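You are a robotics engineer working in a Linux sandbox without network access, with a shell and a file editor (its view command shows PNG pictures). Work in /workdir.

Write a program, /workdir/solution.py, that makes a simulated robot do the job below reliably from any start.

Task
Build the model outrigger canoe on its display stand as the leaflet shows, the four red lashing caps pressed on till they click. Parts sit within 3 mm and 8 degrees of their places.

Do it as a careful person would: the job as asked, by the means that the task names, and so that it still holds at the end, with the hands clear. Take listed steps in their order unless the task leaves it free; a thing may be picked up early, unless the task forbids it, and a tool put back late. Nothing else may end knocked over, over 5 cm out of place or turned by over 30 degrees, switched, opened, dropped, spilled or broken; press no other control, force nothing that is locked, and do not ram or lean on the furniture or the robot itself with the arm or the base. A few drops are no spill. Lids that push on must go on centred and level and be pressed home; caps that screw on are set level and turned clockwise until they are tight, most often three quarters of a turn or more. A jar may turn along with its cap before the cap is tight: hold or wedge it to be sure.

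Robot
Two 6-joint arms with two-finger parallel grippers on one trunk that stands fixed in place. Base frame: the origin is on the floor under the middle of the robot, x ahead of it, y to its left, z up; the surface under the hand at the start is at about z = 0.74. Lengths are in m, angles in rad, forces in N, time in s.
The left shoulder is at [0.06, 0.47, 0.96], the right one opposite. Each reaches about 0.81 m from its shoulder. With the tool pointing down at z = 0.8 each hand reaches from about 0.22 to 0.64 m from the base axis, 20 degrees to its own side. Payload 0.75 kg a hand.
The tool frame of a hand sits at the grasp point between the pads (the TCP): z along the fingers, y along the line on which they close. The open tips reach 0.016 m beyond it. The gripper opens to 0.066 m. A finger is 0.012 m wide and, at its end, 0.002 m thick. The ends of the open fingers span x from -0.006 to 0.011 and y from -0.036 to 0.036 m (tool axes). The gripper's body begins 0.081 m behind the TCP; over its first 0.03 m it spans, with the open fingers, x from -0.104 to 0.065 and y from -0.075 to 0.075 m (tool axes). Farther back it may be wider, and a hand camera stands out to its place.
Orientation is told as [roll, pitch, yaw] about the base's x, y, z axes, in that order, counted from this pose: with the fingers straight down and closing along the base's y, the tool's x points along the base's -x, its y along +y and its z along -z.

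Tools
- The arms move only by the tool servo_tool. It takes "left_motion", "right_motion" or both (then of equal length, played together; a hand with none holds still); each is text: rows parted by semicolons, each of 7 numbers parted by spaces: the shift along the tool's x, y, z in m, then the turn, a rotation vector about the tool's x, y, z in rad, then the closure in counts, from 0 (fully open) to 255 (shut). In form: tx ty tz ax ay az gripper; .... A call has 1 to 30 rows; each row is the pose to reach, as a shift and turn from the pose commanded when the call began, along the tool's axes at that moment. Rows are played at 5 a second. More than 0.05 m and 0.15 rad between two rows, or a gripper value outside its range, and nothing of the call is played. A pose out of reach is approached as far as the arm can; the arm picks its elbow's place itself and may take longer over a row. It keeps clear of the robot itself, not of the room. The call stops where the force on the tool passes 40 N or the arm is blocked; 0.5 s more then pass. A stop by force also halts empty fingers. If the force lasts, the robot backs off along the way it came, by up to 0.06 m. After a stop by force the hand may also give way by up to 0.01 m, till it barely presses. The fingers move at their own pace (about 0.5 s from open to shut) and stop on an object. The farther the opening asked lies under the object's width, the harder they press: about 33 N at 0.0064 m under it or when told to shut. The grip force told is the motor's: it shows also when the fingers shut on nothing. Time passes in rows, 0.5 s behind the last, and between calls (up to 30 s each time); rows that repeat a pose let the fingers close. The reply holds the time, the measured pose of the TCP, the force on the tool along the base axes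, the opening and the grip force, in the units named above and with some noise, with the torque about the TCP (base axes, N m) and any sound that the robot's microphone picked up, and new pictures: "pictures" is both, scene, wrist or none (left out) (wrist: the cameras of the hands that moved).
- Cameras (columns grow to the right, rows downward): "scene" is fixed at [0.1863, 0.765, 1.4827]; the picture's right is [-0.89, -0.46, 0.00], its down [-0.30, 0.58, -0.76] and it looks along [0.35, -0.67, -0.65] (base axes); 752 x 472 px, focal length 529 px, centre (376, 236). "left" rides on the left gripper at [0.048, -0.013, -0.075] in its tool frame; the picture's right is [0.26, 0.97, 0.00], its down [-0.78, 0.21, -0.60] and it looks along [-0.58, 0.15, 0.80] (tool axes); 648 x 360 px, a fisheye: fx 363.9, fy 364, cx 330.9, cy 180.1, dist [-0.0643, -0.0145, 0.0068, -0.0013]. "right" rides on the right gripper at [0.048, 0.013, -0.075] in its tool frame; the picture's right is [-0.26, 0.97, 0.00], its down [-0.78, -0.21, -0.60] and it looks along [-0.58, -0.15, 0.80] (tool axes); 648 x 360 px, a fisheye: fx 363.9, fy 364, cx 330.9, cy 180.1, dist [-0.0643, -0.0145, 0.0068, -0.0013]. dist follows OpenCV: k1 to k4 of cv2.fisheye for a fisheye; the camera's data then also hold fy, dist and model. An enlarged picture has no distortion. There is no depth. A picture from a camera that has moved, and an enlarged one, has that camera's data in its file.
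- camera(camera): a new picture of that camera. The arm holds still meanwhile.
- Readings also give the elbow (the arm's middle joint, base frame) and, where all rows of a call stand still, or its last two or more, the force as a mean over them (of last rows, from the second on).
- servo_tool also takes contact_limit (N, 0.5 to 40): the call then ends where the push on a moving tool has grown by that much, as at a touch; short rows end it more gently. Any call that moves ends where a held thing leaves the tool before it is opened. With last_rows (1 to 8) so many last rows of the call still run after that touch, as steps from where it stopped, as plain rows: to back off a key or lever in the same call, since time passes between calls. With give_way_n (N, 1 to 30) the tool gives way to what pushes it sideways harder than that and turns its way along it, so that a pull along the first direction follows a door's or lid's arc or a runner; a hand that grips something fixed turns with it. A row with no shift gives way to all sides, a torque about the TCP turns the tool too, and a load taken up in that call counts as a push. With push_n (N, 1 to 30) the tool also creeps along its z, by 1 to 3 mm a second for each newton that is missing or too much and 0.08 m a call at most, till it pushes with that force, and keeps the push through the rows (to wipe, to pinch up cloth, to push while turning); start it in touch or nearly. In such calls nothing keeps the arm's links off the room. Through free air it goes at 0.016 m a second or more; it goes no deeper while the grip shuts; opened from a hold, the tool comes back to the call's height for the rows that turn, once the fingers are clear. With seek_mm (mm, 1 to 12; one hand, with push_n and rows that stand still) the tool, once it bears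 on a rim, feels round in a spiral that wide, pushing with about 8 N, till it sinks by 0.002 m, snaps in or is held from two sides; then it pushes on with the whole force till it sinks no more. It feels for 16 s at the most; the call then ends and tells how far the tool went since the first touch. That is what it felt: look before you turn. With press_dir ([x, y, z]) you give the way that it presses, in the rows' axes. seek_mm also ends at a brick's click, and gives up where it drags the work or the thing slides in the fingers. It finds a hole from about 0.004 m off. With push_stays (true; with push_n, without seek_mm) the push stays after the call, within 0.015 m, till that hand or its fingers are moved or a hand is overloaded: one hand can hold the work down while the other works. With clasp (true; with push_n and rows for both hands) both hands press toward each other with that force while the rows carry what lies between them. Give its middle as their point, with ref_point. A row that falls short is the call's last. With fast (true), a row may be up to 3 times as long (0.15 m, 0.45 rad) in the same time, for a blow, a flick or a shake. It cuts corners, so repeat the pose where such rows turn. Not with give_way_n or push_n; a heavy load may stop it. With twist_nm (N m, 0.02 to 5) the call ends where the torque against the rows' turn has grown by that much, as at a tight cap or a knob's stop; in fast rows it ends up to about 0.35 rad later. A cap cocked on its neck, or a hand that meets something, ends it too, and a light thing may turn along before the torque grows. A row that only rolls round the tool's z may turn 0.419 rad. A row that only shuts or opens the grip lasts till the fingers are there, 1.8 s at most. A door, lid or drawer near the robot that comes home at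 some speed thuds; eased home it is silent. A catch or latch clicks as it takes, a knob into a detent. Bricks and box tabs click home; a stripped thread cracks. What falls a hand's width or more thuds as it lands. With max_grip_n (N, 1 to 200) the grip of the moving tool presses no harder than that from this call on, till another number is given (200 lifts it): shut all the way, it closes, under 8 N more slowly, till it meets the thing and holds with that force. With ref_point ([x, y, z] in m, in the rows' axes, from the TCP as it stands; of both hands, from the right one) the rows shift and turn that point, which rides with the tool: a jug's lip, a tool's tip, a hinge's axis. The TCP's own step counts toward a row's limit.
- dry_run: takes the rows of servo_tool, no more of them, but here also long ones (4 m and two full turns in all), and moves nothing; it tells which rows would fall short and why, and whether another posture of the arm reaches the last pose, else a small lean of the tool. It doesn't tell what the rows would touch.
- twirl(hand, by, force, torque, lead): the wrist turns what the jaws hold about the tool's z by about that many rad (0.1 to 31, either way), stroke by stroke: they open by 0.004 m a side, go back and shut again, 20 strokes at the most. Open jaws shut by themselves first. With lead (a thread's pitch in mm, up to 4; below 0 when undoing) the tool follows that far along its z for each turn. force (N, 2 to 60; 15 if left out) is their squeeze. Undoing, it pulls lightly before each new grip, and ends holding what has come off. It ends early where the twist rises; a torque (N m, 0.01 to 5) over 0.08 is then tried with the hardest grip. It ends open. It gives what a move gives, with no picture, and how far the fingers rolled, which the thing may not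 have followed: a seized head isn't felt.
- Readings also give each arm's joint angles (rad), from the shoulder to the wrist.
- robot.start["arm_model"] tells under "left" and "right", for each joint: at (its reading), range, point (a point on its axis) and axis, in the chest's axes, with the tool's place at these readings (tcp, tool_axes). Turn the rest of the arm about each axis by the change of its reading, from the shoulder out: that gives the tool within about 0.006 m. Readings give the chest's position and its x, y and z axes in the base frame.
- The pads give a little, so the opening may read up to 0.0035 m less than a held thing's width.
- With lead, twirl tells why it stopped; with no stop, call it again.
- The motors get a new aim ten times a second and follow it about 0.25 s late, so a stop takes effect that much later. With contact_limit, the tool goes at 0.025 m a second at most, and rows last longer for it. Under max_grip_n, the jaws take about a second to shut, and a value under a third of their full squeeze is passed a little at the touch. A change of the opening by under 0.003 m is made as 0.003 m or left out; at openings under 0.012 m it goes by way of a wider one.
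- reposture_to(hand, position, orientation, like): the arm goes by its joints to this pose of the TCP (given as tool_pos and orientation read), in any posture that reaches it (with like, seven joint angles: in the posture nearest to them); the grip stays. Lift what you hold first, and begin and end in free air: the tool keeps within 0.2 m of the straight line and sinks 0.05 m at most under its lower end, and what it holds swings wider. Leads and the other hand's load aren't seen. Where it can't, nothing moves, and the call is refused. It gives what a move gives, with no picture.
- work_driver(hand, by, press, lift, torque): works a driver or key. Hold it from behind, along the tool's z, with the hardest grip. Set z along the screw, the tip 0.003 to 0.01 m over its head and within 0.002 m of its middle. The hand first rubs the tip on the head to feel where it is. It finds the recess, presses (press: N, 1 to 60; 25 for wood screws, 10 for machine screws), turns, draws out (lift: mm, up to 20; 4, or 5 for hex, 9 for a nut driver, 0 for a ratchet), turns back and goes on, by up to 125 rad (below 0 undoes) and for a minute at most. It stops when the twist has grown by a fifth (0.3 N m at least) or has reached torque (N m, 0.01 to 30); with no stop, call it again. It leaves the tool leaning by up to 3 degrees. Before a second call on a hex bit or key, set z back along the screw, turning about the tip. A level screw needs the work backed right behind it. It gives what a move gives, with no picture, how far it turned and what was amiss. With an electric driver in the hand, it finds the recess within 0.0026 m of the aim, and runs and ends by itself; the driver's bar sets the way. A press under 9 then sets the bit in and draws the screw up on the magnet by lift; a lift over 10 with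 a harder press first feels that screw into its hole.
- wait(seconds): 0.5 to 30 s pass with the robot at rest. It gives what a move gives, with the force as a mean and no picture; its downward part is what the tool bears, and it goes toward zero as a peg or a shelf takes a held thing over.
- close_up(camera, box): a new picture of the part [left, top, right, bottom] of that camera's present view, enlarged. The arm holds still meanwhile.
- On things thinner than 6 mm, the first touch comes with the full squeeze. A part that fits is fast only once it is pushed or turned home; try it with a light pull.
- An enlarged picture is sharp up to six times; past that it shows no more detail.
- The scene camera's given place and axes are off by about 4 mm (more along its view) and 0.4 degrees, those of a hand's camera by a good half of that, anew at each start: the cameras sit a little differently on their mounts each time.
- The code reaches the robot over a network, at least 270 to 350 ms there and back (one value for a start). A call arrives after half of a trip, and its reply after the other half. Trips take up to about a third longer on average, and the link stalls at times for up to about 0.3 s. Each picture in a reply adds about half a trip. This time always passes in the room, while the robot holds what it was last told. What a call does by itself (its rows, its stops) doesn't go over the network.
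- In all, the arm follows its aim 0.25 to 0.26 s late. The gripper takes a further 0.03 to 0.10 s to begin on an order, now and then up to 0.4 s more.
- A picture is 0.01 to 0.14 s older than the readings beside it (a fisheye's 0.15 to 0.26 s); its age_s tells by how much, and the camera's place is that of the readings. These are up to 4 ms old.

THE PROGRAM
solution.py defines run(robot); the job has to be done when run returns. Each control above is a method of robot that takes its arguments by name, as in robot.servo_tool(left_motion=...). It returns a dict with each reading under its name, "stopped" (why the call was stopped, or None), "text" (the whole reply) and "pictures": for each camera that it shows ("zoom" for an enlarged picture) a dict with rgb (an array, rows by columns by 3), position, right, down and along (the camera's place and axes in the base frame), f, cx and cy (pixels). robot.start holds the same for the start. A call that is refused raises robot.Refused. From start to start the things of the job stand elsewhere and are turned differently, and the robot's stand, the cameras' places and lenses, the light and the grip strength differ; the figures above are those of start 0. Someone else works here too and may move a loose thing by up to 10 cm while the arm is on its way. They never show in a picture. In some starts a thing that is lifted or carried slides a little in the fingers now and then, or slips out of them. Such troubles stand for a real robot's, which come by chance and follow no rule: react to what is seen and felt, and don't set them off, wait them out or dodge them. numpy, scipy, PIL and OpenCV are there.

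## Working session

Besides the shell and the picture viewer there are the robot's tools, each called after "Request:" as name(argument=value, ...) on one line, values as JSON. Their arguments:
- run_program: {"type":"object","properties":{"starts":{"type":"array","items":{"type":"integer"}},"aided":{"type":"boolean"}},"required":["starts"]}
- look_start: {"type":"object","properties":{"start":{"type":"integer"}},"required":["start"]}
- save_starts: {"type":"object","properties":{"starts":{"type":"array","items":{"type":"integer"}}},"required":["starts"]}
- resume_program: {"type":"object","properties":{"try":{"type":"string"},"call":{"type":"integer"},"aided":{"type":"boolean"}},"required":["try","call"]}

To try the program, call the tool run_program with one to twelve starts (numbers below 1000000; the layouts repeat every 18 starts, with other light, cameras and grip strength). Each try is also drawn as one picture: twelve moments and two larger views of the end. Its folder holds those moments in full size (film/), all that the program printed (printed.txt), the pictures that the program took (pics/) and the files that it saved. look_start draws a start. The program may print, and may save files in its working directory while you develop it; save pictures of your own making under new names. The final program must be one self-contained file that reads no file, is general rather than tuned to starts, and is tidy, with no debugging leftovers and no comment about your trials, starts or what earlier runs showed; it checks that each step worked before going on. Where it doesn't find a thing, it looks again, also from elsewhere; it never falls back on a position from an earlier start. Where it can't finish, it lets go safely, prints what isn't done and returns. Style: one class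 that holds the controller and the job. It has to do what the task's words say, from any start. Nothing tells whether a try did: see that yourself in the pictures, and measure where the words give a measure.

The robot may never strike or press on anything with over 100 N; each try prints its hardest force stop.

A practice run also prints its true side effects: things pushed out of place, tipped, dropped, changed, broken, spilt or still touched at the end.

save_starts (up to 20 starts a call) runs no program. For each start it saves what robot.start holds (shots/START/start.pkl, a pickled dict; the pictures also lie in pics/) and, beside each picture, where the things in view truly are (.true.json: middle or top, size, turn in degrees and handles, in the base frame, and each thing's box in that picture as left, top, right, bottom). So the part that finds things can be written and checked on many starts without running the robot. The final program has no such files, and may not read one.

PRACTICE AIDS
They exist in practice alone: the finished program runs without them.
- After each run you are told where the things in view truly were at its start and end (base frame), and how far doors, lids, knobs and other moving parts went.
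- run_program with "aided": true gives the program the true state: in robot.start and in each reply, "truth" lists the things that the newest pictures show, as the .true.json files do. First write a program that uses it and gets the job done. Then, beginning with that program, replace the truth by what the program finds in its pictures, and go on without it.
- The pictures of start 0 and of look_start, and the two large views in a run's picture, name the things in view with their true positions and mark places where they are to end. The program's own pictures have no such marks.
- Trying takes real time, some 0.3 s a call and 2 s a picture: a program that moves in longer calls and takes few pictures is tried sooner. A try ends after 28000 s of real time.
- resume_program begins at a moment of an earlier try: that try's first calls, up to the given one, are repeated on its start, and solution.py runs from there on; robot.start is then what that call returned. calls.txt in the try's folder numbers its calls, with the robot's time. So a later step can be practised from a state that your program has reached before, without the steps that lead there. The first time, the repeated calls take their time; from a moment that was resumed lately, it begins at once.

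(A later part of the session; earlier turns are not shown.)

```bash
cd /workdir && cat src/geo.py src/forms.py
```

```text
import itertools
import math
from types import SimpleNamespace as Record

import cv2
import numpy as np
from scipy.spatial import ConvexHull
from scipy.spatial.transform import Rotation

# ------------------------------------------------------------------ geometry

MM = 1e-3
X, Y, Z = np.eye(3)
DOWN = np.diag([-1.0, 1.0, -1.0])
TABLE = 0.74
norm = np.linalg.norm


def unit(v):
    return v / np.maximum(norm(v, axis=-1, keepdims=True), 1e-12)


def rotation(vector):
    return cv2.Rodrigues(np.asarray(vector, float))[0]


def frame(R=np.eye(3), p=(0, 0, 0)):
    T = np.eye(4)
    T[:3, :3], T[:3, 3] = R, p
    return T


def placed(x=0, y=0, z=0, yaw=0):
    """A frame at a place given in mm, turned about the vertical."""
    return frame(rotation(Z * yaw), np.array([x, y, z]) * MM)


def inverse(T):
    return frame(T[:3, :3].T, -T[:3, :3].T @ T[:3, 3])


def apply(T, points):
    return points @ T[:3, :3].T + T[:3, 3]


def shifted(T, shift):
    return frame(T[:3, :3], T[:3, 3] + shift)


def twist(d):
    """The frame for six numbers: a shift and a rotation vector."""
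    return frame(rotation(d[3:]), d[:3])


def untwist(T):
    return np.concatenate([T[:3, 3], Rotation.from_matrix(T[:3, :3]).as_rotvec()])


def adjoint(T):
    """Carries a twist from the frame T into its parent frame."""
    (x, y, z), A = T[:3, 3], np.zeros((6, 6))
    A[:3, :3] = A[3:, 3:] = T[:3, :3]
    A[:3, 3:] = np.array([[0, -z, y], [z, 0, -x], [-y, x, 0]]) @ T[:3, :3]
    return A


def between(A, B, share):
    d = untwist(inverse(A) @ B)
    return A @ twist(d * share)


def angle(A, B):
    """The angle by which the frames A and B are turned against each other."""
    return math.acos(min(1, max(-1, ((A[:3, :3] * B[:3, :3]).sum() - 1) / 2)))


def heading(T):
    return math.atan2(T[1, 0], T[0, 0])


def spread(shift, turn):
    """The covariance of a twist from its standard deviations (mm, rad)."""
    return np.diag(np.r_[np.broadcast_to(shift, 3) * MM, np.broadcast_to(turn, 3)] ** 2)


# ------------------------------------------------------------------ the arms

HANDS = ("left", "right")
OTHER = {"left": "right", "right": "left"}
SIDE = {"left": 1, "right": -1}
SHOULDER = {hand: np.array([0.06, 0.47 * SIDE[hand], 0.96]) for hand in HANDS}
UPPER_ARM, FOREARM, HAND = np.array([0.06, 0, 0.3]), 0.3, 0.2
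JOINT_RANGE = np.array([[-2.0, -1.7, 0.35, -2.9, 0.22, -2.98], [2.0, 1.19, 3.0, 2.9, 2.16, 2.98]])


def links(hand, q):
    """The frames of the six joints, and last that of the tool."""
    s = -SIDE[hand]
    steps = ((Z * s, SHOULDER[hand]), (Y, 0 * Z), (Y, UPPER_ARM), (Z * s, Z * FOREARM), (Y, 0 * Z), (Z * s, 0 * Z))
    frames = [np.eye(4)]
    for (axis, offset), turn in zip(steps, q):
        frames.append(frames[-1] @ frame(rotation(axis * turn), offset))
    return frames[1:] + [frames[-1] @ frame(p=Z * HAND)]


def tool_at(hand, q):
    return links(hand, q)[-1]


def jacobian(hand, q):
    """The tool's twist, in its own frame, per turn of each joint."""
    *joints, tool = links(hand, q)
    back, s = inverse(tool), -SIDE[hand]
    return np.array([adjoint(back @ T)[:, k] * sign for T, k, sign in zip(joints, (5, 4, 4, 5, 4, 5), (s, 1, 1, s, 1, s))]).T


def joints_for(hand, T):
    """The joint angles, elbow up, that put the tool at T or stretch the arm toward it."""
    x, y, z = T[:3, 3] - T[:3, 2] * HAND - SHOULDER[hand]
    upper, out = math.hypot(UPPER_ARM[0], UPPER_ARM[2]), math.hypot(x, y)
    far = min(max(math.hypot(out, z), 0.05), upper + FOREARM - 1e-6)
    swing, slope = math.atan2(y, x), math.atan2(out, z)
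    lift = slope - math.acos((upper**2 + far**2 - FOREARM**2) / (2 * upper * far)) - math.atan2(UPPER_ARM[0], UPPER_ARM[2])
    pitch = slope + math.acos((FOREARM**2 + far**2 - upper**2) / (2 * FOREARM * far))
    R = (rotation(Z * swing) @ rotation(Y * pitch)).T @ T[:3, :3]
    s, bend = -SIDE[hand], math.acos(min(1, max(-1, R[2, 2])))
    return np.array([s * swing, lift, pitch - lift, s * math.atan2(R[1, 2], R[0, 2]), bend, s * math.atan2(R[2, 1], -R[2, 0])])


def leeway(q):
    """How far the nearest joint is from the end of its usable range."""
    return min((q - JOINT_RANGE[0]).min(), (JOINT_RANGE[1] - q).min())
from geo import *

# ------------------------------------------------------------------ shapes (given in mm)

FACES = 26


def loft(rings, tone=None, lumps=None):
    """A piece through rings of corners: its edges (two ends, two face normals) and its convex lumps."""
    V = np.array(rings, float) * MM
    W = np.roll(V, -1, 1)
    ends = np.cross(V, W).sum(1)[:, None] + 0 * V
    N = unit(np.concatenate([-ends[:1], np.cross(W[1:] - V[:-1], V[1:] - W[:-1]), ends[-1:]]))
    N = N * np.sign((ends[0, 0] + ends[-1, 0]) @ (V[-1].mean(0) - V[0].mean(0)))
    around = np.stack([V, W, N[:-1], N[1:]], 2).reshape(-1, 4, 3)
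    along = np.stack([V[:-1], V[1:], N[1:-1], np.roll(N[1:-1], 1, 1)], 2).reshape(-1, 4, 3)
    lumps = [V[:, corners] for corners in lumps] if lumps else [V[i:i + 2] for i in range(len(V) - 1)]
    return Record(edges=np.concatenate([around, along]), lumps=[lump.reshape(-1, 3) for lump in lumps], tone=tone)


def oblong(x0, x1, y0, y1, z):
    return [(x0, y0, z), (x1, y0, z), (x1, y1, z), (x0, y1, z)]


def circle(x, y, z, radius, count=24):
    turn = np.arange(count) * 2 * np.pi / count
    return np.c_[x + radius * np.cos(turn), y + radius * np.sin(turn), np.full(count, z)]


def box(x0, x1, y0, y1, z0, z1, tone=None):
    return loft([oblong(x0, x1, y0, y1, z0), oblong(x0, x1, y0, y1, z1)], tone)


def lathe(x, y, profile, tone=None):
    return loft([circle(x, y, z, radius) for radius, z in profile], tone)


def peg(x, radius, foot, top, tone=None):
    return lathe(x, 0, [(radius, foot), (radius, top - 1.5), (radius - 1, top)], tone)


def slab(outline, half, tone=None, lumps=None):
    return loft([[(x, y, z) for x, z in outline] for y in (-half, half)], tone, lumps)


def boat(stations, section, deck, tone):
    """A body with a flat deck, alike at both ends, from stations (x, half width, keel height)."""
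    section = [*section, *[(-a, b) for a, b in section[::-1]]]
    return loft([[(end * x, w * a, keel + (deck - keel) * b) for a, b in section]
                 for end in (-1, 1) for x, w, keel in stations[::end]], tone)


def mark(points, normal=Z, closed=True):
    """A line on a surface, such as the rim of a hole."""
    P = np.array(points, float) * MM
    N = np.broadcast_to(normal, P.shape)
    edges = np.stack([P, np.roll(P, -1, 0), N, 0 * N], 1)
    return Record(edges=edges if closed else edges[:-1], lumps=[], tone=None)


def dots(centres, radius, half):
    """Round inlays on both faces of a slab."""
    return [mark(circle(x, z, side * half, radius, 12)[:, [0, 2, 1]], side * Y) for x, z in centres for side in (-1, 1)]


def shape(*pieces, cuts=()):
    """Joins pieces to a shape; edges within the boxes in cuts are left out."""
    edges = np.concatenate([piece.edges for piece in pieces])
    lumps = [lump for piece in pieces for lump in piece.lumps]
    tones = [piece.tone for piece in pieces for _ in piece.lumps]
    planes, skin = np.tile([0, 0, 0, -1.0], (len(lumps), FACES, 1)), []
    for i, lump in enumerate(lumps):
        hull = ConvexHull(lump)
        a, b, c = lump[hull.simplices.T]
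        _, first, face = np.unique(hull.equations[:, :3].round(2) + 0.0, axis=0, return_index=True, return_inverse=True)
        largest = np.argsort(-np.bincount(face.ravel(), norm(np.cross(b - a, c - a), axis=1)))[:FACES]
        planes[i, :len(largest)] = hull.equations[first[largest]]
        for corners, plane in zip(lump[hull.simplices], hull.equations):
            n = int(norm(corners - np.roll(corners, 1, 0), axis=1).max() / (4 * MM)) + 1
            u, v = np.triu_indices(n + 1)
            points = np.c_[u, v - u, n - v] / n @ corners
            skin.append(np.c_[points, np.tile([*plane[:3], i], (len(points), 1))])
    skin = np.concatenate(skin)
    skin = skin[np.unique((skin[:, :3] / (4 * MM)).round(), axis=0, return_index=True)[1]]
    centres = np.array([(lump.min(0) + lump.max(0)) / 2 for lump in lumps])
    corners = np.concatenate(lumps)
    centre = (corners.min(0) + corners.max(0)) / 2
    return Record(edges=edges, sharp=(edges[:, 2] * edges[:, 3]).sum(1) < 0.8, cuts=np.reshape(cuts, (-1, 3, 2)) * MM,
                  planes=planes, centres=centres, radii=np.array([norm(p - c, axis=1).max() for p, c in zip(lumps, centres)]),
                  skin=skin[:, :3], normals=skin[:, 3:6], tones=np.array(tones, object)[skin[:, 6].astype(int)],
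                  corners=corners[ConvexHull(corners).vertices], centre=centre, radius=norm(corners - centre, axis=1).max())
```

```bash
cd /workdir && cat src/shapes.py src/sight.py src/body.py
```

```text
from forms import *


def stand_shape():
    board, thick = 12, 3.8
    pieces = [box(-150, 150, -175 / 2, 175 / 2, 0, board, "blue")]
    for s in (-1, 1):
        for x, y, outer, low, high, bed, top in ((60, 55, 28.4, 20.4, 23.6, 24.8, 33.8), (50, -61, 18.7, 10.7, 13.8, 24.6, 33.9)):
            x0, x1 = s * x - thick, s * x + thick
            pieces.append(box(x0, x1, y - outer, y + outer, board, bed, "dark"))
            pieces += [loft([oblong(x0, x1, y + k * low, y + k * outer, bed), oblong(x0, x1, y + k * high, y + k * outer, top)], "dark") for k in (-1, 1)]
        x, y, radius, top = s * 128.4, -4.9, 9.5, 29.5
        pieces += [lathe(x, y, [(radius, board), (radius, top)]), mark(circle(x, y, top, 4.1))]
    return shape(*pieces)


def hull_shape():
    deck, beam, well, notch = 39.6, 23.3, (69.0, 14.4), 7.35
    stations = [(70, beam, 0), (110, 21.7, 0), (140, 19.3, 1.0), (165, 16.2, 5.2), (185, 12.9, 14.4), (205, 7.2, 25.5)]
    pieces = [boat(stations, [(0.61, 0), (0.92, 0.35), (1, 1)], deck, "rust"), mark(oblong(-well[0], well[0], -well[1], well[1], deck))]
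    for x, a, b in ((128.2, 4.75, 4.75), (178.1, 7.25, 3.75), (-128.2, 4.75, 4.75), (-178.1, 7.25, 3.75)):
        pieces.append(mark(oblong(x - a, x + a, -b, b, deck)))
    pieces += [peg(x, 3.0, deck, 59, "pale") for x in (-85, 85)]
    for x, j, k in itertools.product((-46, 0, 46), (-1, 1), (-1, 1)):
        pieces.append(mark([(x + j * notch, k * well[1], deck), (x + j * notch, k * beam, deck)], closed=False))
    return shape(*pieces, cuts=[(x - 7, x + 7, -30, 30, 38, 42) for x in (-46, 0, 46)])


def float_shape():
    deck, post, top = 17.4, 6.0, 39.1
    stations = [(90, 10.1, 0), (115, 9.4, 0.3), (135, 6.7, 5.0), (150, 2.3, 11.9)]
    pieces = [boat(stations, [(0.6, 0), (0.9, 0.2), (1, 0.73), (0.7, 1)], deck, "pale")]
    for x in (-85, 85):
        pieces += [lathe(x, 0, [(post, deck), (post, top)], "dark"), peg(x, 3.0, top, 59, "pale")]
    return shape(*pieces)


def seat_shape():
    half, length, key, step, top = 6.9, 25.9, 14.0, 9.2, 21.8
    return shape(box(-half, half, -length, length, step, top, "pale"), box(-half, half, -key, key, 0, step, "pale"))


def boom_shape():
    half, length, top, hole = 7.2, 74.6, 8.7, 3.4
    return shape(box(-half, half, -length, length, 0, top, "orange"), peg(0, 2.6, top, 19),
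                 *[mark(circle(0, y, top, hole)) for y in (-58, 58)])


def cap_shape():
    radius = 7.5
    return shape(lathe(0, 0, [(radius, 0), (radius, 15.8)], "red"))


def platform_shape():
    length, half, top, hole = 97.8, 22.8, 9.5, 3.4
    return shape(box(-length, length, -half, half, 0, top, "yellow"), *[peg(x, 2.6, top, 19) for x in (-35.0, 35.0)],
                 *[mark(circle(x, 0, top, hole)) for x in (-85, 85)])


def tiki_shape():
    return shape(lathe(0, 0, [(9.8, 0), (9.3, 12.0), (10.2, 18.8), (8.4, 24.8), (10.2, 27.9), (10.5, 40.9), (7.7, 47.9)], "dark"))


def drum_shape():
    radius, band, top = 12.0, 26, 29.8
    return shape(lathe(0, 0, [(11.4, 0), (10.0, 7.4), (11.5, 14.0), (radius, band)]), lathe(0, 0, [(radius, band), (radius, top)], "white"))


def tenon():
    length, half = 6.5, 3.0
    return box(-length, length, -half, half, -14.0, 0, "dark")


def prow_shape():
    half = 5.9
    outline = [(-16.0, 0), (9.0, 0), (9.0, 6.0), (-15.0, 15.0), (-45.0, 23.0), (-57.0, 32.0), (-62.0, 27.0), (-69.0, 24.0), (-56.0, 16.0), (-35.0, 7.0)]
    return shape(slab(outline, half, "dark", [[0, 1, 2, 3, 9], [3, 4, 8, 9], [4, 5, 6, 8], [6, 7, 8]]), tenon(), *dots([(-58.0, 24.5)], 2.4, half))


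def stern_shape():
    half = 5.9
    outline = [(-13.0, 0), (12.0, 0), (26.0, 22.0), (33.0, 52.0), (35.0, 76.0), (20.0, 78.0), (17.0, 48.0), (7.0, 27.0), (-13.0, 7.0)]
    return shape(slab(outline, half, "dark", [[0, 1, 2, 7, 8], [2, 3, 6, 7], [3, 4, 5, 6]]), tenon(),
                 *dots([(16.0, 29.0), (24.5, 49.5), (27.5, 68.0)], 3.0, half))


def paddle_shape():
    radius, blade = 3.5, [(3.5, 66.0), (10.8, 84.0), (10.0, 100.0), (5.5, 108.0)]
    outline = [*blade, (0, 110), *[(-x, z) for x, z in blade[::-1]]]
    return shape(lathe(0, 0, [(radius, 0), (radius, 68)], "orange"), slab(outline, 2.5, "orange"))


def sail_shape(mast, cloth, tone):
    post = loft([oblong(-w, w, -w, w, z) for w, z in mast], "dark")
    return shape(post, slab(cloth, 1, tone, [[0, 1, 2, 8, 9, 10], [2, 3, 5, 6, 7, 8], [3, 4, 5]]))


def large_sail_shape():
    cloth = [(4, 61.0), (3, 226.0), (24.6, 209.0), (48.5, 222.0), (70.0, 260.0), (86.0, 209.0), (87.5, 161.0), (78.0, 119.0), (59.0, 87.0), (35.0, 69.0), (20.0, 64.0)]
    return sail_shape([(4.0, 0), (4.6, 60), (2.7, 234.0)], cloth, "beige")


def small_sail_shape():
    cloth = [(4, 56.5), (3, 163.0), (17.6, 147.0), (36.3, 161.0), (52.0, 202.0), (62.0, 170.0), (64.5, 140.0), (61.8, 110.0), (47.8, 81.0), (27.0, 64.0), (15.0, 59.0)]
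    return sail_shape([(4.0, 0), (4.6, 60), (2.7, 172.0)], cloth, "red")


def rack_shape(length, half, top):
    return shape(box(-length, length, -half, half, 0, top, "pale"))


def paddle_rack_shape():
    return rack_shape(60.0, 14.0, 22.0)


def post_rack_shape():
    return rack_shape(95.0, 14.0, 19.0)


def sail_rack_shape():
    return rack_shape(82.0, 15.0, 22.0)


def rail_shape():
    half, length, cross, top = 5.0, 65.0, 28.0, 5.0
    return shape(box(-half, half, -length, length, 0, top, "pale"), *[box(-cross, cross, y - half, y + half, 0, top, "pale") for y in (-length, length)])


def finger_shape(side):
    rings = [(-1.5, 8.5, 0, 1.2, 16), (-22.0, 25.0, 5, 22, -40), (-31, 33, 6, 29, -62)]
    return shape(loft([oblong(x0, x1, side * y0, side * y1, z) for x0, x1, y0, y1, z in rings]), cuts=[(-99, 99, -99, 99, -99, -12)])
from shapes import *

# ------------------------------------------------------------------ edges in pictures

DIRECTIONS = 12
CHANNELS = np.array([[0.35, 0.45, 0.2], [1.5, -1.5, 0], [0.55, 0.55, -1.1]], np.float32)


def camera_frame(picture):
    u, _, v = np.linalg.svd(np.array([picture["right"], picture["down"], picture["along"]]).T)
    return frame(u @ v, picture["position"])


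def make_view(picture):
    """A pinhole picture as log brightness and two log colour ratios."""
    rgb = np.asarray(picture["rgb"])
    image = np.log(cv2.GaussianBlur(rgb.astype(np.float32), (0, 0), 0.8) + 14) @ CHANNELS.T
    image[..., 1:] = cv2.GaussianBlur(image[..., 1:], (0, 0), 0.8)
    return Record(rgb=rgb, image=image, f=picture["f"], centre=np.array([picture["cx"], picture["cy"]]) - 0.5,
                  size=np.array(rgb.shape[1::-1]), distances=None)


def project(view, points):
    return points[..., :2] / np.maximum(points[..., 2:], 1e-3) * view.f + view.centre


def inside(view, points):
    pixels = project(view, points)
    return (points[..., 2] > 0.03) & (pixels > 4).all(-1) & (pixels < view.size - 5).all(-1)


def hidden(form, T, points, grow):
    """Which camera-frame points the shape at T hides, with its faces moved out by grow."""
    back = inverse(T)
    eye, rays = back[:3, 3], points @ T[:3, :3]
    lengths = norm(rays, axis=1)
    rays = rays / lengths[:, None]
    centres, radii = form.centres - eye, form.radii + max(grow, 0)
    at = rays @ centres.T
    ray, lump = np.nonzero(((centres**2).sum(1) - at**2 < radii**2) & (at - radii < lengths[:, None]) & (at + radii > 0))
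    hit = np.zeros(len(points), bool)
    if len(ray):
        planes = form.planes[lump]
        slope = np.einsum("npk,nk->np", planes[..., :3], rays[ray])
        cross = (grow - planes[..., :3] @ eye - planes[..., 3]) / np.where(slope == 0, 1e-12, slope)
        enter, leave = np.where(slope < 0, cross, 0).max(1), np.where(slope >= 0, cross, np.inf).min(1)
        hit[ray[enter < np.minimum(leave, lengths[ray] - 0.3 * MM)]] = True
    return hit


def unhidden(points, keep, covers):
    for form, T, grow in covers:
        if len(keep):
            keep = keep[~hidden(form, T, points[keep], grow)]
    return keep


def thinned(items, count):
    return items if len(items) <= count else items[np.linspace(0, len(items) - 1, count).astype(int)]


def outline(view, form, T, covers=(), count=300):
    """Points on those edges of the shape at T (camera frame) that the view should show."""
    E = form.edges
    to_eye = unit(inverse(T)[:3, 3] - (E[:, 0] + E[:, 1]) / 2)
    one, two = (E[:, 2] * to_eye).sum(1), (E[:, 3] * to_eye).sum(1)
    rim = ((one > 0) != (two > 0)) & (E[:, 3].any(1) | (one > 0.2))
    edge = np.nonzero(rim | (one > 0.05) & (two > 0.05) & form.sharp)[0]
    a, b = apply(T, E[edge, 0]), apply(T, E[edge, 1])
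    lengths = norm(np.cross(b - a, unit(a + b)), axis=1) * view.f / np.maximum((a + b)[:, 2] / 2, 0.04)
    run = np.r_[0, np.cumsum(lengths)]
    at = np.arange(2, run[-1], 4)
    k = np.searchsorted(run, at) - 1
    edge, share = edge[k], (at - run[k]) / lengths[k]
    local = E[edge, 0] + share[:, None] * (E[edge, 1] - E[edge, 0])
    points = apply(T, local)
    shown = inside(view, points)
    for cut in form.cuts:
        shown &= ~((local > cut[:, 0]) & (local < cut[:, 1])).all(1)
    keep = thinned(unhidden(points, thinned(np.nonzero(shown)[0], 2 * count), [(form, T, -0.2 * MM), *covers]), count)
    edge, points = edge[keep], points[keep]
    ways = unit(E[edge, 1] - E[edge, 0])
    pixels = project(view, points)
    along = unit(project(view, points + 1e-4 * ways @ T[:3, :3].T) - pixels)
    return Record(edge=edge, share=share[keep], local=local[keep], ways=ways, points=points, pixels=pixels, normals=along[:, ::-1] * [-1, 1])


def pixel_motion(view, points):
    """The motion in pixels of camera-frame points per twist of them in that frame."""
    x, y, z = points.T
    gain = view.f / z
    per_shift = np.stack([np.c_[gain, 0 * z, -gain * x / z], np.c_[0 * z, gain, -gain * y / z]], 1)
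    return np.concatenate([per_shift, np.cross(points[:, None], per_shift)], 2)


def edge_distances(view):
    """For each direction, every pixel's distance to the nearest edge of that direction."""
    if view.distances is None:
        smooth = cv2.GaussianBlur(view.image, (0, 0), 0.9)
        gx, gy = (cv2.Sobel(smooth, cv2.CV_32F, *order, scale=1 / 8) for order in ((1, 0), (0, 1)))
        a, b, c = (gx * gx).sum(2), (gx * gy).sum(2), (gy * gy).sum(2)
        turn, size = np.arctan2(2 * b, a - c) / 2, 8000 * np.sqrt((a + c + np.hypot(a - c, 2 * b)) / 2)
        low = max(100, 3.2 * np.median(size[::4, ::4]))
        edges = cv2.Canny(*[np.clip(size * f(turn), -32000, 32000).astype(np.int16) for f in (np.cos, np.sin)], low, 1.7 * low, L2gradient=True) > 0
        aligned = [np.abs((turn * DIRECTIONS / np.pi - i + DIRECTIONS / 2) % DIRECTIONS - DIRECTIONS / 2) < 1.1 for i in range(DIRECTIONS)]
        view.distances = np.stack([np.minimum(cv2.distanceTransform((~(edges & m)).astype(np.uint8), cv2.DIST_L2, 3), 250) for m in aligned])
    return view.distances


def closeness(view, pixels, normals, tolerance):
    """From 1 where a point lies on an edge of its direction down to 0 at the tolerance."""
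    direction = np.round(np.arctan2(normals[..., 1], normals[..., 0]) * DIRECTIONS / np.pi).astype(int) % DIRECTIONS
    at = np.round(pixels).astype(int)
    held = np.clip(at, 0, view.size - 1)
    near = 1 - (edge_distances(view)[direction, held[..., 1], held[..., 0]] / tolerance) ** 2
    return np.where((at == held).all(-1), np.maximum(near, 0), 0.15)


def hunt(view, pixels, normals, motion, covariance, budget=8000):
    """Searches, from coarse to fine, for the change that lays pixels + motion @ change on edges."""
    some = thinned(np.arange(len(pixels)), 160)
    pixels, normals, motion = pixels[some], normals[some], motion[some]
    variance, axes = np.linalg.eigh(covariance)
    basis = axes * np.sqrt(np.maximum(variance, 0))
    across = np.einsum("ni,nij->nj", normals, motion) @ basis
    variance, axes = np.linalg.eigh(across.T @ across / len(pixels))
    basis, reach = basis @ axes[:, :-9:-1], np.sqrt(np.maximum(variance[:-9:-1], 1e-9))
    if reach[0] < 1.2:
        return np.zeros(len(basis))
    moves, step = (motion @ basis).astype(np.float32), 2.0
    while np.prod(2 * np.floor(3 * reach / step + 0.3) + 1) > budget:
        step *= 1.1
    grid = np.meshgrid(*[np.arange(-n, n + 1) * step / r for r, n in zip(reach, np.floor(3 * reach / step + 0.3))])
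    tries = np.stack(grid, -1).reshape(-1, len(reach))
    tries, random = tries[(tries**2).sum(1) < 14], np.random.default_rng(0)
    while True:
        moved = pixels + (moves @ tries.T.astype(np.float32)).transpose(2, 0, 1)
        score = closeness(view, moved, normals, 1.5 * step + 1).mean(1) - 0.005 * (tries**2).sum(1)
        if step < 1.6:
            return basis @ tries[score.argmax()]
        best, rest = [], tries[np.argsort(-score)[:400]]
        while len(rest) and len(best) < 24:
            best.append(rest[0])
            rest = rest[norm((rest - rest[0]) * reach, axis=1) > 0.8 * step]
        scatter = random.normal(size=(len(best), 60, len(reach))) * np.minimum(0.45 * step / reach, 0.6)
        tries, step = np.concatenate([best, (np.array(best)[:, None] + scatter).reshape(-1, len(reach))]), step * 0.65


def crossings(view, pixels, normals, reach):
    """The offsets and strengths of the edges that cross each point's normal."""
    steps = np.arange(-reach - 2, reach + 3, dtype=np.float32)
    lines = [cv2.remap(view.image, ((pixels + a * normals[:, ::-1] * [1, -1])[:, None] + steps[:, None] * normals[:, None]).astype(np.float32),
                       None, cv2.INTER_LINEAR, borderMode=cv2.BORDER_REPLICATE) for a in (-3, -1.5, 0, 1.5, 3)]
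    mean = sum(lines) / len(lines)
    slope, sideways = norm(mean[:, 2:] - mean[:, :-2], axis=2) / 2, norm(lines[3] - lines[1], axis=2)[:, 2:-2] / 3
    a, b, c = slope[:, :-2], slope[:, 1:-1], slope[:, 2:]
    peak = (b >= a) & (b > c)
    offsets = steps[2:-2] + np.where(peak, (a - c) / np.minimum(2 * (a - 2 * b + c), -1e-9), 0)
    return offsets, peak * np.clip((b - 0.008) / 0.05, 0, 1) * np.clip(1.6 - 2 * sideways / (b + 1e-6), 0, 1)


def nearest_crossing(offsets, strengths, expected, width):
    """For each point the likeliest of its crossings, and how far to trust it."""
    odds = strengths * np.exp(-0.5 * ((offsets - expected[:, None]) / width) ** 2)
    best = np.arange(len(odds)), odds.argmax(1)
    return offsets[best], odds[best] / (odds.sum(1) + 0.15)
from sight import *

# ------------------------------------------------------------------ the gripper

FINGERS = {side: finger_shape(side) for side in (-1, 1)}
WIDEST = 0.066
CLOSURES = ([0, 0.0099, 0.019, 0.035, 0.05, WIDEST], [255, 220, 180, 120, 60, 0])
WOBBLE = np.array([2, 3, 3, 6, 6, 4]) * 1e-3
# Friction leaves each joint this far from its aim (rad), after turning backward and forward.
LAG = np.array([[3, 50, 12, 3, 6, 3], [-3, 4, 3, -3, -6, -3]]) * 1e-3


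def gripper_shape(hand):
    """The fingers (shut), rail, motor, bracket, camera and wrist, for keeping clear of things."""
    fingers = [loft([oblong(-3, 10, 0, s * 2, 16), oblong(-32, 34, 0, s * 28, -62)]) for s in (-1, 1)]
    roots = [box(-32, 34, 0, s * 28, -80, -62) for s in (-1, 1)]
    y = -13 * SIDE[hand]
    return shape(*fingers, *roots, box(-23, 23, -79, 79, -109, -74), box(-37, 32, -34, 34, -225, -100),
                 box(-110, -37, -26, 26, -149, -97), box(23, 69, y - 15, y + 15, -99, -72))


GRIPPER = {hand: gripper_shape(hand) for hand in HANDS}
GRIPPER_SIDES = np.array([-1, 1, -1, 1, 0, 0, 0, 0])
GRIPPER_SLACK = np.array([0, 0, 2, 2, 4, 4, 4, 3]) * MM
```

```bash
cd /workdir && cat src/core.py dev/survey.py dev/aid.py dev/mock.py solution.py
```

```text
from body import *


class Setback(Exception):
    """A step did not go as planned."""


class Core:
    def __init__(self, robot):
        self.robot, self.reading = robot, robot.start
        self.covariance, self.things, self.arms = np.zeros((0, 0)), [], {}
        self.random = np.random.default_rng(0)
        for hand in HANDS:
            lens = robot.start["pictures"][hand]
            arm = self.arms[hand] = Record(
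                hand=hand, lens={key: lens[key] for key in ("f", "fy", "cx", "cy", "dist")}, size=np.array(np.shape(lens["rgb"])[1::-1]),
                offset=np.zeros(6), offset_at=self.reserve(np.diag([0.03, 0.012, 0.015, 0.05, 0.04, 0.03]) ** 2),
                wobble=np.zeros(6), wobble_at=self.reserve(np.diag(WOBBLE) ** 2),
                aim=None, closure=0, lag=LAG.copy(), seen_from=self.read_joints(hand), load=None, view=None)
            arm.camera = Record(parent=arm, T=inverse(self.read_tool(hand)) @ camera_frame(lens),
                                at=self.reserve(spread([1.8, 1.8, 2.8], 0.004)))

    # -------------------------------------------------------------- where things are
    # One Kalman filter holds the errors of the joint readings, the cameras' mounts and every thing's pose.

    def reserve(self, covariance):
        first = len(self.covariance)
        self.covariance = np.pad(self.covariance, (0, 6))
        self.covariance[first:, first:] = covariance
        return slice(first, first + 6)

    def read_tool(self, hand):
        R = Rotation.from_euler("xyz", self.reading[hand + "_orientation"]).as_matrix() @ DOWN
        return frame(R, self.reading[hand + "_tool_pos"])

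    def read_joints(self, hand):
        return joints_for(hand, self.read_tool(hand))

    def joints(self, hand):
        arm = self.arms[hand]
        return self.read_joints(hand) + arm.offset + arm.wobble

    def tool(self, hand):
        return tool_at(hand, self.joints(hand))

    def opening(self, hand):
        return self.reading[hand + "_grip_width"]

    def pose(self, node):
        """The pose in the base frame of an arm's tool, a camera or a thing."""
        if node is None:
            return np.eye(4)
        return self.tool(node.hand) if hasattr(node, "hand") else self.pose(node.parent) @ node.T

    def sensitivity(self, node):
        """The node's twist, in its own frame, per change of the filter's state."""
        J = np.zeros((6, len(self.covariance)))
        if hasattr(node, "hand"):
            J[:, node.offset_at] = J[:, node.wobble_at] = jacobian(node.hand, self.joints(node.hand))
        elif node is not None:
            J = adjoint(inverse(node.T)) @ self.sensitivity(node.parent)
            J[:, node.at] += np.eye(6)
        return J

    def nudge(self, change):
        for arm in self.arms.values():
            arm.offset, arm.wobble = arm.offset + change[arm.offset_at], arm.wobble + change[arm.wobble_at]
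        for node in (*self.things, *[arm.camera for arm in self.arms.values()]):
            node.T = node.T @ twist(change[node.at])

    def remember(self):
        return [(node, {key: vars(node)[key] for key in ("T", "offset", "wobble") if key in vars(node)})
                for node in (*self.things, *self.arms.values(), *[arm.camera for arm in self.arms.values()])], self.covariance.copy()

    def restore(self, memory):
        for node, values in memory[0]:
            vars(node).update(values)
        self.covariance = memory[1].copy()

    def loosen(self, thing, shift, turn, about=None):
        """Adds doubt about a thing's pose: in mm and rad along the base axes, or the axes of the frame about."""
        W = self.pose(thing)
        A = adjoint(inverse(W) @ (frame(p=apply(W, thing.form.centre)) if about is None else about))
        self.covariance[thing.at, thing.at] += A @ spread(shift, turn) @ A.T

    def put(self, thing, parent, T):
        """Sets a thing's pose on its parent, forgetting what was known of it."""
        thing.parent, thing.T = parent, T
        self.covariance[thing.at] = self.covariance[:, thing.at] = 0

    def attach(self, thing, parent):
        """Lets a thing ride on another parent from now on."""
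        T = inverse(self.pose(parent)) @ self.pose(thing)
        F = np.eye(len(self.covariance))
        F[thing.at] = self.sensitivity(thing) - adjoint(inverse(T)) @ self.sensitivity(parent)
        thing.parent, thing.T, self.covariance = parent, T, F @ self.covariance @ F.T

    def age(self, arm):
        """The part of the joints' errors that depends on the posture changes as the arm moves."""
        q = self.read_joints(arm.hand)
        keep, arm.seen_from = math.exp(-0.01 - norm(q - arm.seen_from) / 1.5), q
        arm.wobble = arm.wobble * keep
        self.covariance[arm.wobble_at] *= keep
        self.covariance[:, arm.wobble_at] *= keep
        self.covariance[arm.wobble_at, arm.wobble_at] += np.diag(WOBBLE) ** 2 * (1 - keep**2)

    # -------------------------------------------------------------- seeing

    def photograph(self, hand, points, least=0.2):
        """An enlarged picture of the hand's camera around these points, at least so many rad wide."""
        arm, lens = self.arms[hand], self.arms[hand].lens
        self.age(arm)
        rays = unit(apply(inverse(self.pose(arm.camera)), np.atleast_2d(points)))
        off = np.minimum(np.arccos(rays[:, 2]), 1.1)
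        bent = off * np.polyval([*lens["dist"][::-1], 1], off**2)
        pixels = unit(rays[:, :2]) * bent[:, None] * [lens["f"], lens["fy"]] + [lens["cx"], lens["cy"]]
        middle = np.clip((pixels.min(0) + pixels.max(0)) / 2, 12, arm.size - 12)
        half = min(max(np.abs(pixels - middle).max() + 8, least * lens["f"] / 2), 250)
        middle[0] = np.clip(middle[0], half, arm.size[0] - half)
        halves = np.minimum(half, np.minimum(middle, arm.size - middle))
        reply = self.robot.close_up(camera=hand, box=[int(round(x)) for x in (*(middle - halves), *(middle + halves))])
        view = arm.view = make_view(reply["pictures"]["zoom"])
        view.arm = arm
        return view

    def fingers(self, arm):
        """The two fingers, as things that ride on the arm."""
        return [Record(kind=None, form=form, parent=arm, T=frame(p=Y * side * self.opening(arm.hand) / 2), at=None) for side, form in FINGERS.items()]

    def covers(self, view):
        """All that can stand in the view's way: the thing, its shape and pose in the camera's frame, and a margin."""
        back, other = inverse(self.pose(view.arm.camera)), OTHER[view.arm.hand]
        found = [(thing, thing.form, back @ self.pose(thing), 0.0) for thing in self.things if thing.found]
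        found += [(None, finger.form, back @ self.pose(finger), 0.7 * MM) for arm in self.arms.values() for finger in self.fingers(arm)]
        found.append((None, GRIPPER[other], back @ self.tool(other), 0.0))
        corner = norm(np.maximum(np.abs(view.centre), np.abs(view.size - view.centre))) / view.f
        middles = [apply(T, form.centre) for _, form, T, _ in found]
        return [item for item, p in zip(found, middles)
                if math.acos(p[2] / norm(p)) < math.atan(corner) + math.asin(min(1, item[1].radius / norm(p)))]

    def outlines(self, view, things, count=300):
        back, covers = inverse(self.pose(view.arm.camera)), self.covers(view)
        lines = []
        for thing in things:
            T = back @ self.pose(thing)
            middle = apply(T, thing.form.centre)
            near = [(form, W, grow) for other, form, W, grow in covers if other is not thing and (thing.kind or other is not None)
                    and norm(np.cross(apply(W, form.centre), unit(middle))) < form.radius + 1.5 * thing.form.radius]
            lines.append(outline(view, thing.form, T, near, count))
            lines[-1].T = T
        return lines

    def seen_sensitivity(self, view, things, lines):
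        camera = self.sensitivity(view.arm.camera)
        return np.vstack([adjoint(line.T) @ self.sensitivity(thing if thing.at else thing.parent) @ np.eye(len(self.covariance)) - camera
                          if thing.at else adjoint(inverse(view.arm.camera.T)) @ self.sensitivity(thing.parent) - camera
                          for thing, line in zip(things, lines)])

    def align(self, view, things):
        """Lays the things' outlines on the view's edges and updates the filter; gives each one's share of matched outline."""
        total, size = np.zeros(len(self.covariance)), 6 * len(things)
        blocks = [slice(i, i + 6) for i in range(0, size, 6)]
        for share in (1, 0.08):
            lines = self.outlines(view, things, 150)
            if sum(len(line.points) for line in lines) < 15:
                return np.zeros(len(things))
            J = self.seen_sensitivity(view, things, lines)
            S = J @ self.covariance @ J.T
            motion = np.concatenate([pixel_motion(view, line.points) @ np.eye(size)[block] for line, block in zip(lines, blocks)])
            change = hunt(view, *[np.concatenate([vars(line)[key] for line in lines]) for key in ("pixels", "normals")], motion, S * share)
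            if not change.any():
                break
            step = self.covariance @ J.T @ np.linalg.solve(S + 1e-12 * np.eye(size), change)
            self.nudge(step)
            total += step
        for reach, width in ((9, 4), (5, 2.2), (4, 1.4)):
            lines = self.outlines(view, things)
            J = self.seen_sensitivity(view, things, lines)
            S, change, found = J @ self.covariance @ J.T, np.zeros(size), []
            for thing, line, block in zip(things, lines, blocks):
                A = adjoint(line.T @ frame(p=thing.form.centre))
                S[block, block] += A @ spread(0.12, 0.12 * MM / thing.form.radius) @ A.T
                if len(line.points):
                    rows = np.einsum("ni,nij->nj", line.normals, pixel_motion(view, line.points))
                    found.append((block, rows, crossings(view, line.pixels, line.normals, reach), 0.25 * MM * view.f / line.points[:, 2]))
            for _ in range(3):
                information, pull, scores = np.zeros((size, size)), np.zeros(size), np.zeros(len(things))
                for block, rows, (offsets, strengths), blur in found:
                    expected = rows @ change[block]
                    offset, trust = nearest_crossing(offsets, strengths, expected, np.hypot(width, 0.7 * blur)[:, None])
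                    weighted = rows.T * trust / (4 + 4 * blur**2)
                    information[block, block], pull[block] = weighted @ rows, weighted @ offset
                    scores[block.start // 6] = trust.mean()
                gain = np.linalg.inv(np.eye(size) + information @ S)
                weights = gain @ (pull + information @ J @ total)
                change = S @ weights - J @ total
            step = self.covariance @ J.T @ weights - total
            self.nudge(step)
            total += step
        K = self.covariance @ J.T
        self.covariance = self.covariance - K @ gain @ information @ K.T
        self.covariance = (self.covariance + self.covariance.T) / 2
        return scores

    # -------------------------------------------------------------- keeping clear

    def obstacles(self, hand, without=(), poses=None):
        """Points on all that the hand must not touch."""
        other, held = OTHER[hand], self.arms[hand].load
        clouds = [apply(poses.get(id(thing)) if poses and id(thing) in poses else self.pose(thing), thing.form.skin)
                  for thing in self.things if thing.found and not any(thing is t for t in (*without, held))]
        return np.concatenate([*clouds, apply(self.tool(other), GRIPPER[other].skin[::6])])

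    def clearance(self, hand, q, points, opening, load=None):
        """The gap between the arm (with a load: shape and pose in the hand) and the points or the table."""
        *joints, tool = links(hand, q)
        form, local = GRIPPER[hand], (points - tool[:3, 3]) @ tool[:3, :3]
        near = local[(np.abs(local - [-0.02, 0, -0.1]) < [0.125, 0.115, 0.155]).all(1)]
        tips = np.array([[x, y * (opening / 2 + 0.002), 0.016] for x in (-0.003, 0.01) for y in (-1, 1)])
        gap = min(apply(tool, tips)[:, 2].min(), apply(tool, form.corners[form.corners[:, 2] < 0])[:, 2].min() - 4 * MM) - TABLE
        if len(near):
            planes = form.planes[:, :6]
            reach = planes[..., 3] - planes[..., 1] * GRIPPER_SIDES[:, None] * opening / 2 - GRIPPER_SLACK[:, None]
            gap = min(gap, (near @ planes[..., :3].reshape(-1, 3).T + reach.ravel()).reshape(len(near), -1, 6).max(2).min())
        elbow, way = joints[2][:3, 3], joints[2][:3, 2]
        high = points[points[:, 2] > joints[4][2, 3] - 0.08] - elbow
        if len(high):
            gap = min(gap, norm(high - np.clip(high @ way, 0, FOREARM)[:, None] * way, axis=1).min() - 0.036)
        if load:
            form, T = load
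            low, high = form.corners.min(0), form.corners.max(0)
            gaps = np.abs(apply(inverse(T), local) - (low + high) / 2) - (high - low) / 2
            gap = min(gap, gaps.max(1).min(), apply(tool @ T, form.corners)[:, 2].min() - TABLE)
        return gap

    def route(self, hand, goal, opening):
        """Joint waypoints from where the arm is to the goal, clear of everything."""
        start, held = self.joints(hand), self.arms[hand].load
        points, load = self.obstacles(hand), held and (held.form, held.T)
        ends = [(q, self.clearance(hand, q, points, opening, load)) for q in (start, goal)]
        known = {}

        def length(a, b):
            return norm((a - b) * [0.6, 0.6, 0.45, 0.25, 0.25, 0.12 + (held.form.radius if held else 0)])

        def free(a, b, margin):
            key = a.tobytes(), b.tobytes(), margin
            if key not in known:
                count = int(length(a, b) / 0.015) + 2
                known[key] = all(
                    self.clearance(hand, q, points, opening, load) > min(margin, *[gap - 1.5 * MM + 0.1 * length(q, end) for end, gap in ends])
                    for q in self.random.permutation(np.linspace(a, b, count)))
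            return known[key]

        def exits(q):
            T = tool_at(hand, q)
            inward = unit((SHOULDER[hand] - T[:3, 3]) * [1, 1, 0])
            ways = [Z * 0.04, -T[:3, 2] * 0.06, Z * 0.1, -T[:3, 2] * 0.13, Z * 0.1 + inward * 0.04, Z * 0.2 + inward * 0.1]
            return [q] + [p for p in (joints_for(hand, shifted(T, way)) for way in ways) if leeway(p) > -0.05]

        middles = [(start + goal) / 2 + self.random.normal(size=6) * [0.3, 0.35, 0.3, 0.2, 0.3, 0.3] * (0.4 + i / 40) - [0, 0.3, 0, 0, 0, 0] for i in range(40)]
        middles = [[]] + [[q] for q in middles if leeway(q) > 0]
        paths = [[start, a, *middle, b, goal] for a in exits(start) for b in exits(goal) for middle in middles]
        paths.sort(key=lambda path: sum(map(length, path, path[1:])) + 0.3 * len(path))
        for margin in (22 * MM, 8 * MM):
            for path in paths:
                if all(free(a, b, margin) for a, b in zip([path[0], path[-2], *path[1:-2]], [path[1], path[-1], *path[2:-1]])):
                    return [b for a, b in zip(path, path[1:]) if b is not a]
        raise Setback("no free way for the %s hand" % hand)

    # -------------------------------------------------------------- moving

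    def lag(self, arm, q, way):
        """How far the joints stay off their aims after turning this way; a joint that is to rest gets the middle."""
        lag = arm.lag * self.lag_scale(q)
        return lag.mean(0) + (lag[1] - lag[0]) / 2 * np.clip(way / 1.2e-3, -1, 1)

    @staticmethod
    def lag_scale(q):
        scale = np.ones((2, 6))
        scale[0, 1] = max(0.3, (UPPER_ARM[0] * math.cos(q[1]) + UPPER_ARM[2] * math.sin(q[1]) + FOREARM * math.sin(q[1] + q[2])) / 0.5)
        return scale

    def send(self, hand, aims, **options):
        """Plays these aims for the tool, one a row; a force stop is a setback."""
        arm, rows = self.arms[hand], []
        for aim in aims:
            last = rows[-1] if rows else arm.aim
            count = int(max(norm(aim[:3, 3] - last[:3, 3]) / 0.048, angle(aim, last) / 0.145)) + 1
            rows += [between(last, aim, i / count) for i in range(1, count + 1)]
        for first in range(0, len(rows), 30):
            back, part = inverse(arm.aim), rows[first:first + 30]
            text = "; ".join(" ".join("%.6f" % x for x in untwist(back @ row)) + " %d" % arm.closure for row in part)
            self.reading = self.robot.servo_tool(**{hand + "_motion": text}, **options)
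            arm.aim = part[-1]
            if self.reading["stopped"] or any("out of reach" in key for key in self.reading):
                arm.aim = self.read_tool(hand)
                raise Setback("the %s hand was stopped: %s" % (hand, self.reading["stopped"] or "out of reach"))

    def play(self, hand, path, speed=0.2, learn=True, **options):
        """Runs the arm through joint waypoints, aiming ahead of each joint by its lag."""
        arm, start, aims = self.arms[hand], self.joints(hand), []
        error = arm.offset + arm.wobble
        for a, b in zip([start, *path], path):
            count = int(norm((b - a) * [0.6, 0.5, 0.4, 0.2, 0.2, 0.2]) / (0.2 * speed)) + 1
            aims += [a - error - self.lag(arm, a, b - a)] if aims or count > 1 else []
            aims += [q - error - self.lag(arm, q, b - a) for q in np.linspace(a, b, count + 1)[1:]]
        aims = np.clip(aims, JOINT_RANGE[0] - 0.06, JOINT_RANGE[1] + 0.025)
        self.send(hand, [tool_at(hand, q) for q in aims], **options)
        if learn and len(path) == 1:
            q = self.joints(hand)
            behind, side = (q - error - aims[-1]) / self.lag_scale(q), (path[-1] > start).astype(int)
            for joint in np.nonzero((np.abs(path[-1] - start) > 5e-3) & (np.abs(path[-1] - start) < 0.15))[0]:
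                arm.lag[side[joint], joint] += 0.15 * np.clip(behind[side[joint], joint] - arm.lag[side[joint], joint], -0.01, 0.01)

    def travel(self, hand, T, speed=0.2):
        goal = joints_for(hand, T)
        if leeway(goal) < -0.04:
            raise Setback("out of the %s hand's reach" % hand)
        self.play(hand, self.route(hand, goal, self.opening(hand)), speed)

    def slide(self, hand, T, speed=0.06, **options):
        """Moves the tool to T on a straight line."""
        start = self.tool(hand)
        count = int(max(norm(T[:3, 3] - start[:3, 3]) / 0.035, angle(T, start) / 0.2)) + 1
        self.play(hand, [joints_for(hand, between(start, T, i / count)) for i in range(1, count + 1)], speed, **options)

    def grip(self, hand, opening, **options):
        arm = self.arms[hand]
        arm.closure = int(np.interp(opening, *CLOSURES))
        self.send(hand, [arm.aim] * 2, **options)

    def anchor(self, hand, T):
        """Goes to T by the joints, which also makes the arm's aim known."""
        arm = self.arms[hand]
        arm.aim = tool_at(hand, joints_for(hand, T) - arm.offset - arm.wobble)
        orientation = Rotation.from_matrix(arm.aim[:3, :3] @ DOWN).as_euler("xyz")
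        self.reading = self.robot.reposture_to(hand=hand, position=arm.aim[:3, 3].tolist(), orientation=orientation.tolist())
from aid import *
import os
F={}
def forms(n):
    if n not in F: F[n]=getattr(shapes,n+'_shape')()
    return F[n]
def run(robot):
    s=int(os.getcwd().split('start')[-1]); robot=Tap(robot); b=Core(robot); t0=time.time(); log=[]
    for n,T in layout(s,forms):
        b.things.append(Record(kind=n,form=forms(n),parent=None,T=T,found=True,at=b.reserve(spread([1,1,0.1],[1e-4,1e-4,.01]))))
    th={t.kind:t for t in b.things}
    home={h:frame(DOWN,[0.27,0.4*SIDE[h],1.06]) for h in HANDS}
    for h in HANDS: b.anchor(h,shifted(b.tool(h),Z*0.01))
    for h in HANDS: b.travel(h,home[h])
    rng=np.random.default_rng(s)
    def views(h,name,n,dist,rad,fit=False,local=None,low=False):
        t=th[name]; P=apply(b.pose(t),t.form.centre if local is None else np.array(local)*MM); pts=b.obstacles(h); got=[]
        for i in range(4000):
            R=rotation(Z*(rng.uniform(-1.9,1.9)-0.4*SIDE[h]))@rotation(Y*rng.uniform(-1.1,0.5))@rotation(X*rng.uniform(-.5,.5))@DOWN
            C=b.arms[h].camera.T; d=rng.uniform(*dist); T=frame(R,P-R@apply(C,unit(np.array([0,-0.3,1.]))*d)); q=joints_for(h,T); eye=(T@C)[:3,3]
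            if leeway(q)<0.12 or T[0,3]<0.2 or T[1,3]*SIDE[h]<-0.12 or (eye-P)[2]<0.25*d or (low and (eye-P)[2]>0.6*d): continue
            if any(norm(unit(eye-P)-g[2])<1.3/n**.5*(1-i/4000) for g in got): continue
            if b.clearance(h,q,pts,0.066)<(0.04 if fit else 0.025): continue
            got.append((q,T,unit(eye-P)))
            if len(got)==n: break
        for q,T,_ in sorted(got,key=lambda g:g[0][5]):
            try: b.travel(h,T)
            except Setback as e: print(e); continue
            b.photograph(h,P,2*math.atan(rad/norm(b.pose(b.arms[h].camera)[:3,3]-P))); v=b.arms[h].view; p=robot.last['pictures']['zoom']
            sc=b.align(v,[th[k] for k in('stand','hull','float')]) if fit else None
            log.append(dict(hand=h,pic=p,q=b.read_joints(h),w=b.opening(h),tag=name,Tc=b.pose(b.arms[h].camera),mount=b.arms[h].camera.T,dq=b.arms[h].offset,miss=b.joints(h)-q,sc=sc,call=robot.n))
    for h in HANDS:
        views(h,'stand',10,(0.22,0.36),0.2,True,(0,-70,20))
        views(h,'hull',3,(0.17,0.22),0.08,True,(-150*SIDE[h]*np.sign(-th['hull'].T[1,0]),0,30))
        if h=='left':
            views(h,'prow',5,(0.17,0.22),0.06); views(h,'tiki',5,(0.17,0.22),0.06); views(h,'drum',3,(0.17,0.22),0.05)
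            views(h,'stern',6,(0.2,0.3),0.11); views(h,'large_sail',6,(0.28,0.42),0.2,local=(70,0,110)); views(h,'paddle',3,(0.18,0.25),0.09)
        else:
            views(h,'platform',5,(0.2,0.3),0.14); views(h,'seat',4,(0.17,0.22),0.06,low=True); views(h,'boom',4,(0.17,0.22),0.09)
        b.travel(h,home[h]); print(h,b.arms[h].offset,b.arms[h].lag*1e3)
    pickle.dump(log,open('log.pkl','wb')); print(len(log),time.time()-t0,robot.t,robot.n,b.reading['t'])
import sys; sys.path.insert(0,'/workdir/src')
from core import *
import shapes,json,pickle,time
np.set_printoptions(precision=3,suppress=True,linewidth=170)
NAMES={'canoe display stand':'stand','canoe hull':'hull','outrigger float':'float','outrigger boom':'boom','canoe seat':'seat','bamboo platform':'platform','tiki figure':'tiki','little drum':'drum','carved prow':'prow','tall stern post':'stern','paddle':'paddle','large beige sail':'large_sail','small red sail':'small_sail','red lashing cap':'cap'}
def truth(s):
    d={}
    for c in('scene','left','right'):
        for t in json.load(open(f'/workdir/shots/{s%18}/pics/000_{c}.true.json'))['things']: d[(t['name'],tuple(t['centre']))]=t
    return list(d.values())
def layout(s,forms):
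    """(name, pose) from the saved truth"""
    out=[]
    for t in truth(s):
        n=NAMES.get(t['name'])
        if not n: continue
        R=rotation(Z*np.radians(t['yaw']))
        if n=='prow' and t['tilt']>60: R=R@rotation(X*np.pi/2)
        elif n in('prow',): R=R@rotation(-Y*np.radians(t['tilt']))
        elif n in('stern','large_sail','small_sail'): R=R@rotation(Y*np.radians(t['tilt']))
        T=frame(R,np.array(t['centre'])-R@forms(n).centre)
        if t['foot_top_z'][0]<0.7405 and n!='prow' and t['tilt']==0: T[2,3]=TABLE
        out.append((n,T))
        if n=='large_sail':
            x,y=t['centre'][0]*1e3,t['centre'][1]*1e3+7; z=740; a=-np.pi/2
            out+=[('sail_rack',placed(x,y-20,z,a)),('post_rack',placed(x-100,y-40,z,a)),('paddle_rack',placed(x-175,y-40,z,a))]
            if not any('red sail' in u['name'] for u in truth(s)): out.append(('small_sail',placed(x,y-82,743,a)@frame(rotation(Y*0.05))))
    return out
class Tap:
    """logs replies"""
    def __init__(s,robot): s.r=robot; s.start=robot.start; s.Refused=robot.Refused; s.n=0; s.t={}
    def __getattr__(s,name):
        f=getattr(s.r,name)
        def call(**kw):
            t=time.time(); r=f(**kw); s.n+=1; s.t[name]=s.t.get(name,0)+time.time()-t; s.last=r; return r
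        return call
from aid import *
from PIL import Image
class Mock:
    """kinematics only"""
    class Refused(Exception): pass
    def __init__(s,k):
        s.start=pickle.load(open(f'/workdir/shots/{k%18}/start.pkl','rb')); s.r={k:v for k,v in s.start.items() if k!='pictures'}; s.r['stopped']=None
        s.aim={h:frame(DOWN,s.start[h+'_tool_pos']) for h in HANDS}
    def set(s,h,T):
        s.aim[h]=T; s.r[h+'_tool_pos']=T[:3,3].tolist(); s.r[h+'_orientation']=Rotation.from_matrix(T[:3,:3]@DOWN).as_euler('xyz').tolist(); return dict(s.r)
    def reposture_to(s,hand,position,orientation): return s.set(hand,frame(Rotation.from_euler('xyz',orientation).as_matrix()@DOWN,position))
    def servo_tool(s,**kw):
        for h in HANDS:
            if h+'_motion' in kw:
                rows=np.array([[float(x) for x in r.split()] for r in kw[h+'_motion'].split(';')]); assert len(rows)<=30; P=[np.eye(4)]+[twist(r[:6]) for r in rows]
                for a,b in zip(P,P[1:]): assert norm((a-b)[:3,3])<=0.05 and angle(a,b)<=0.15
                s.r[h+'_grip_width']=float(np.interp(rows[-1,6],CLOSURES[1][::-1],CLOSURES[0][::-1])); s.r['t']+=0.2*len(rows)+0.8; s.set(h,s.aim[h]@P[-1])
        return dict(s.r)
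    def close_up(s,camera,box):
        assert 0<=box[0]<box[2]<=648 and 0<=box[1]<box[3]<=360,box
        return dict(pictures=dict(zoom=dict(rgb=np.zeros((648,648,3),np.uint8),f=500,cx=324,cy=324)))
import sys; sys.path.insert(0,'/workdir/dev')
from survey import run
```

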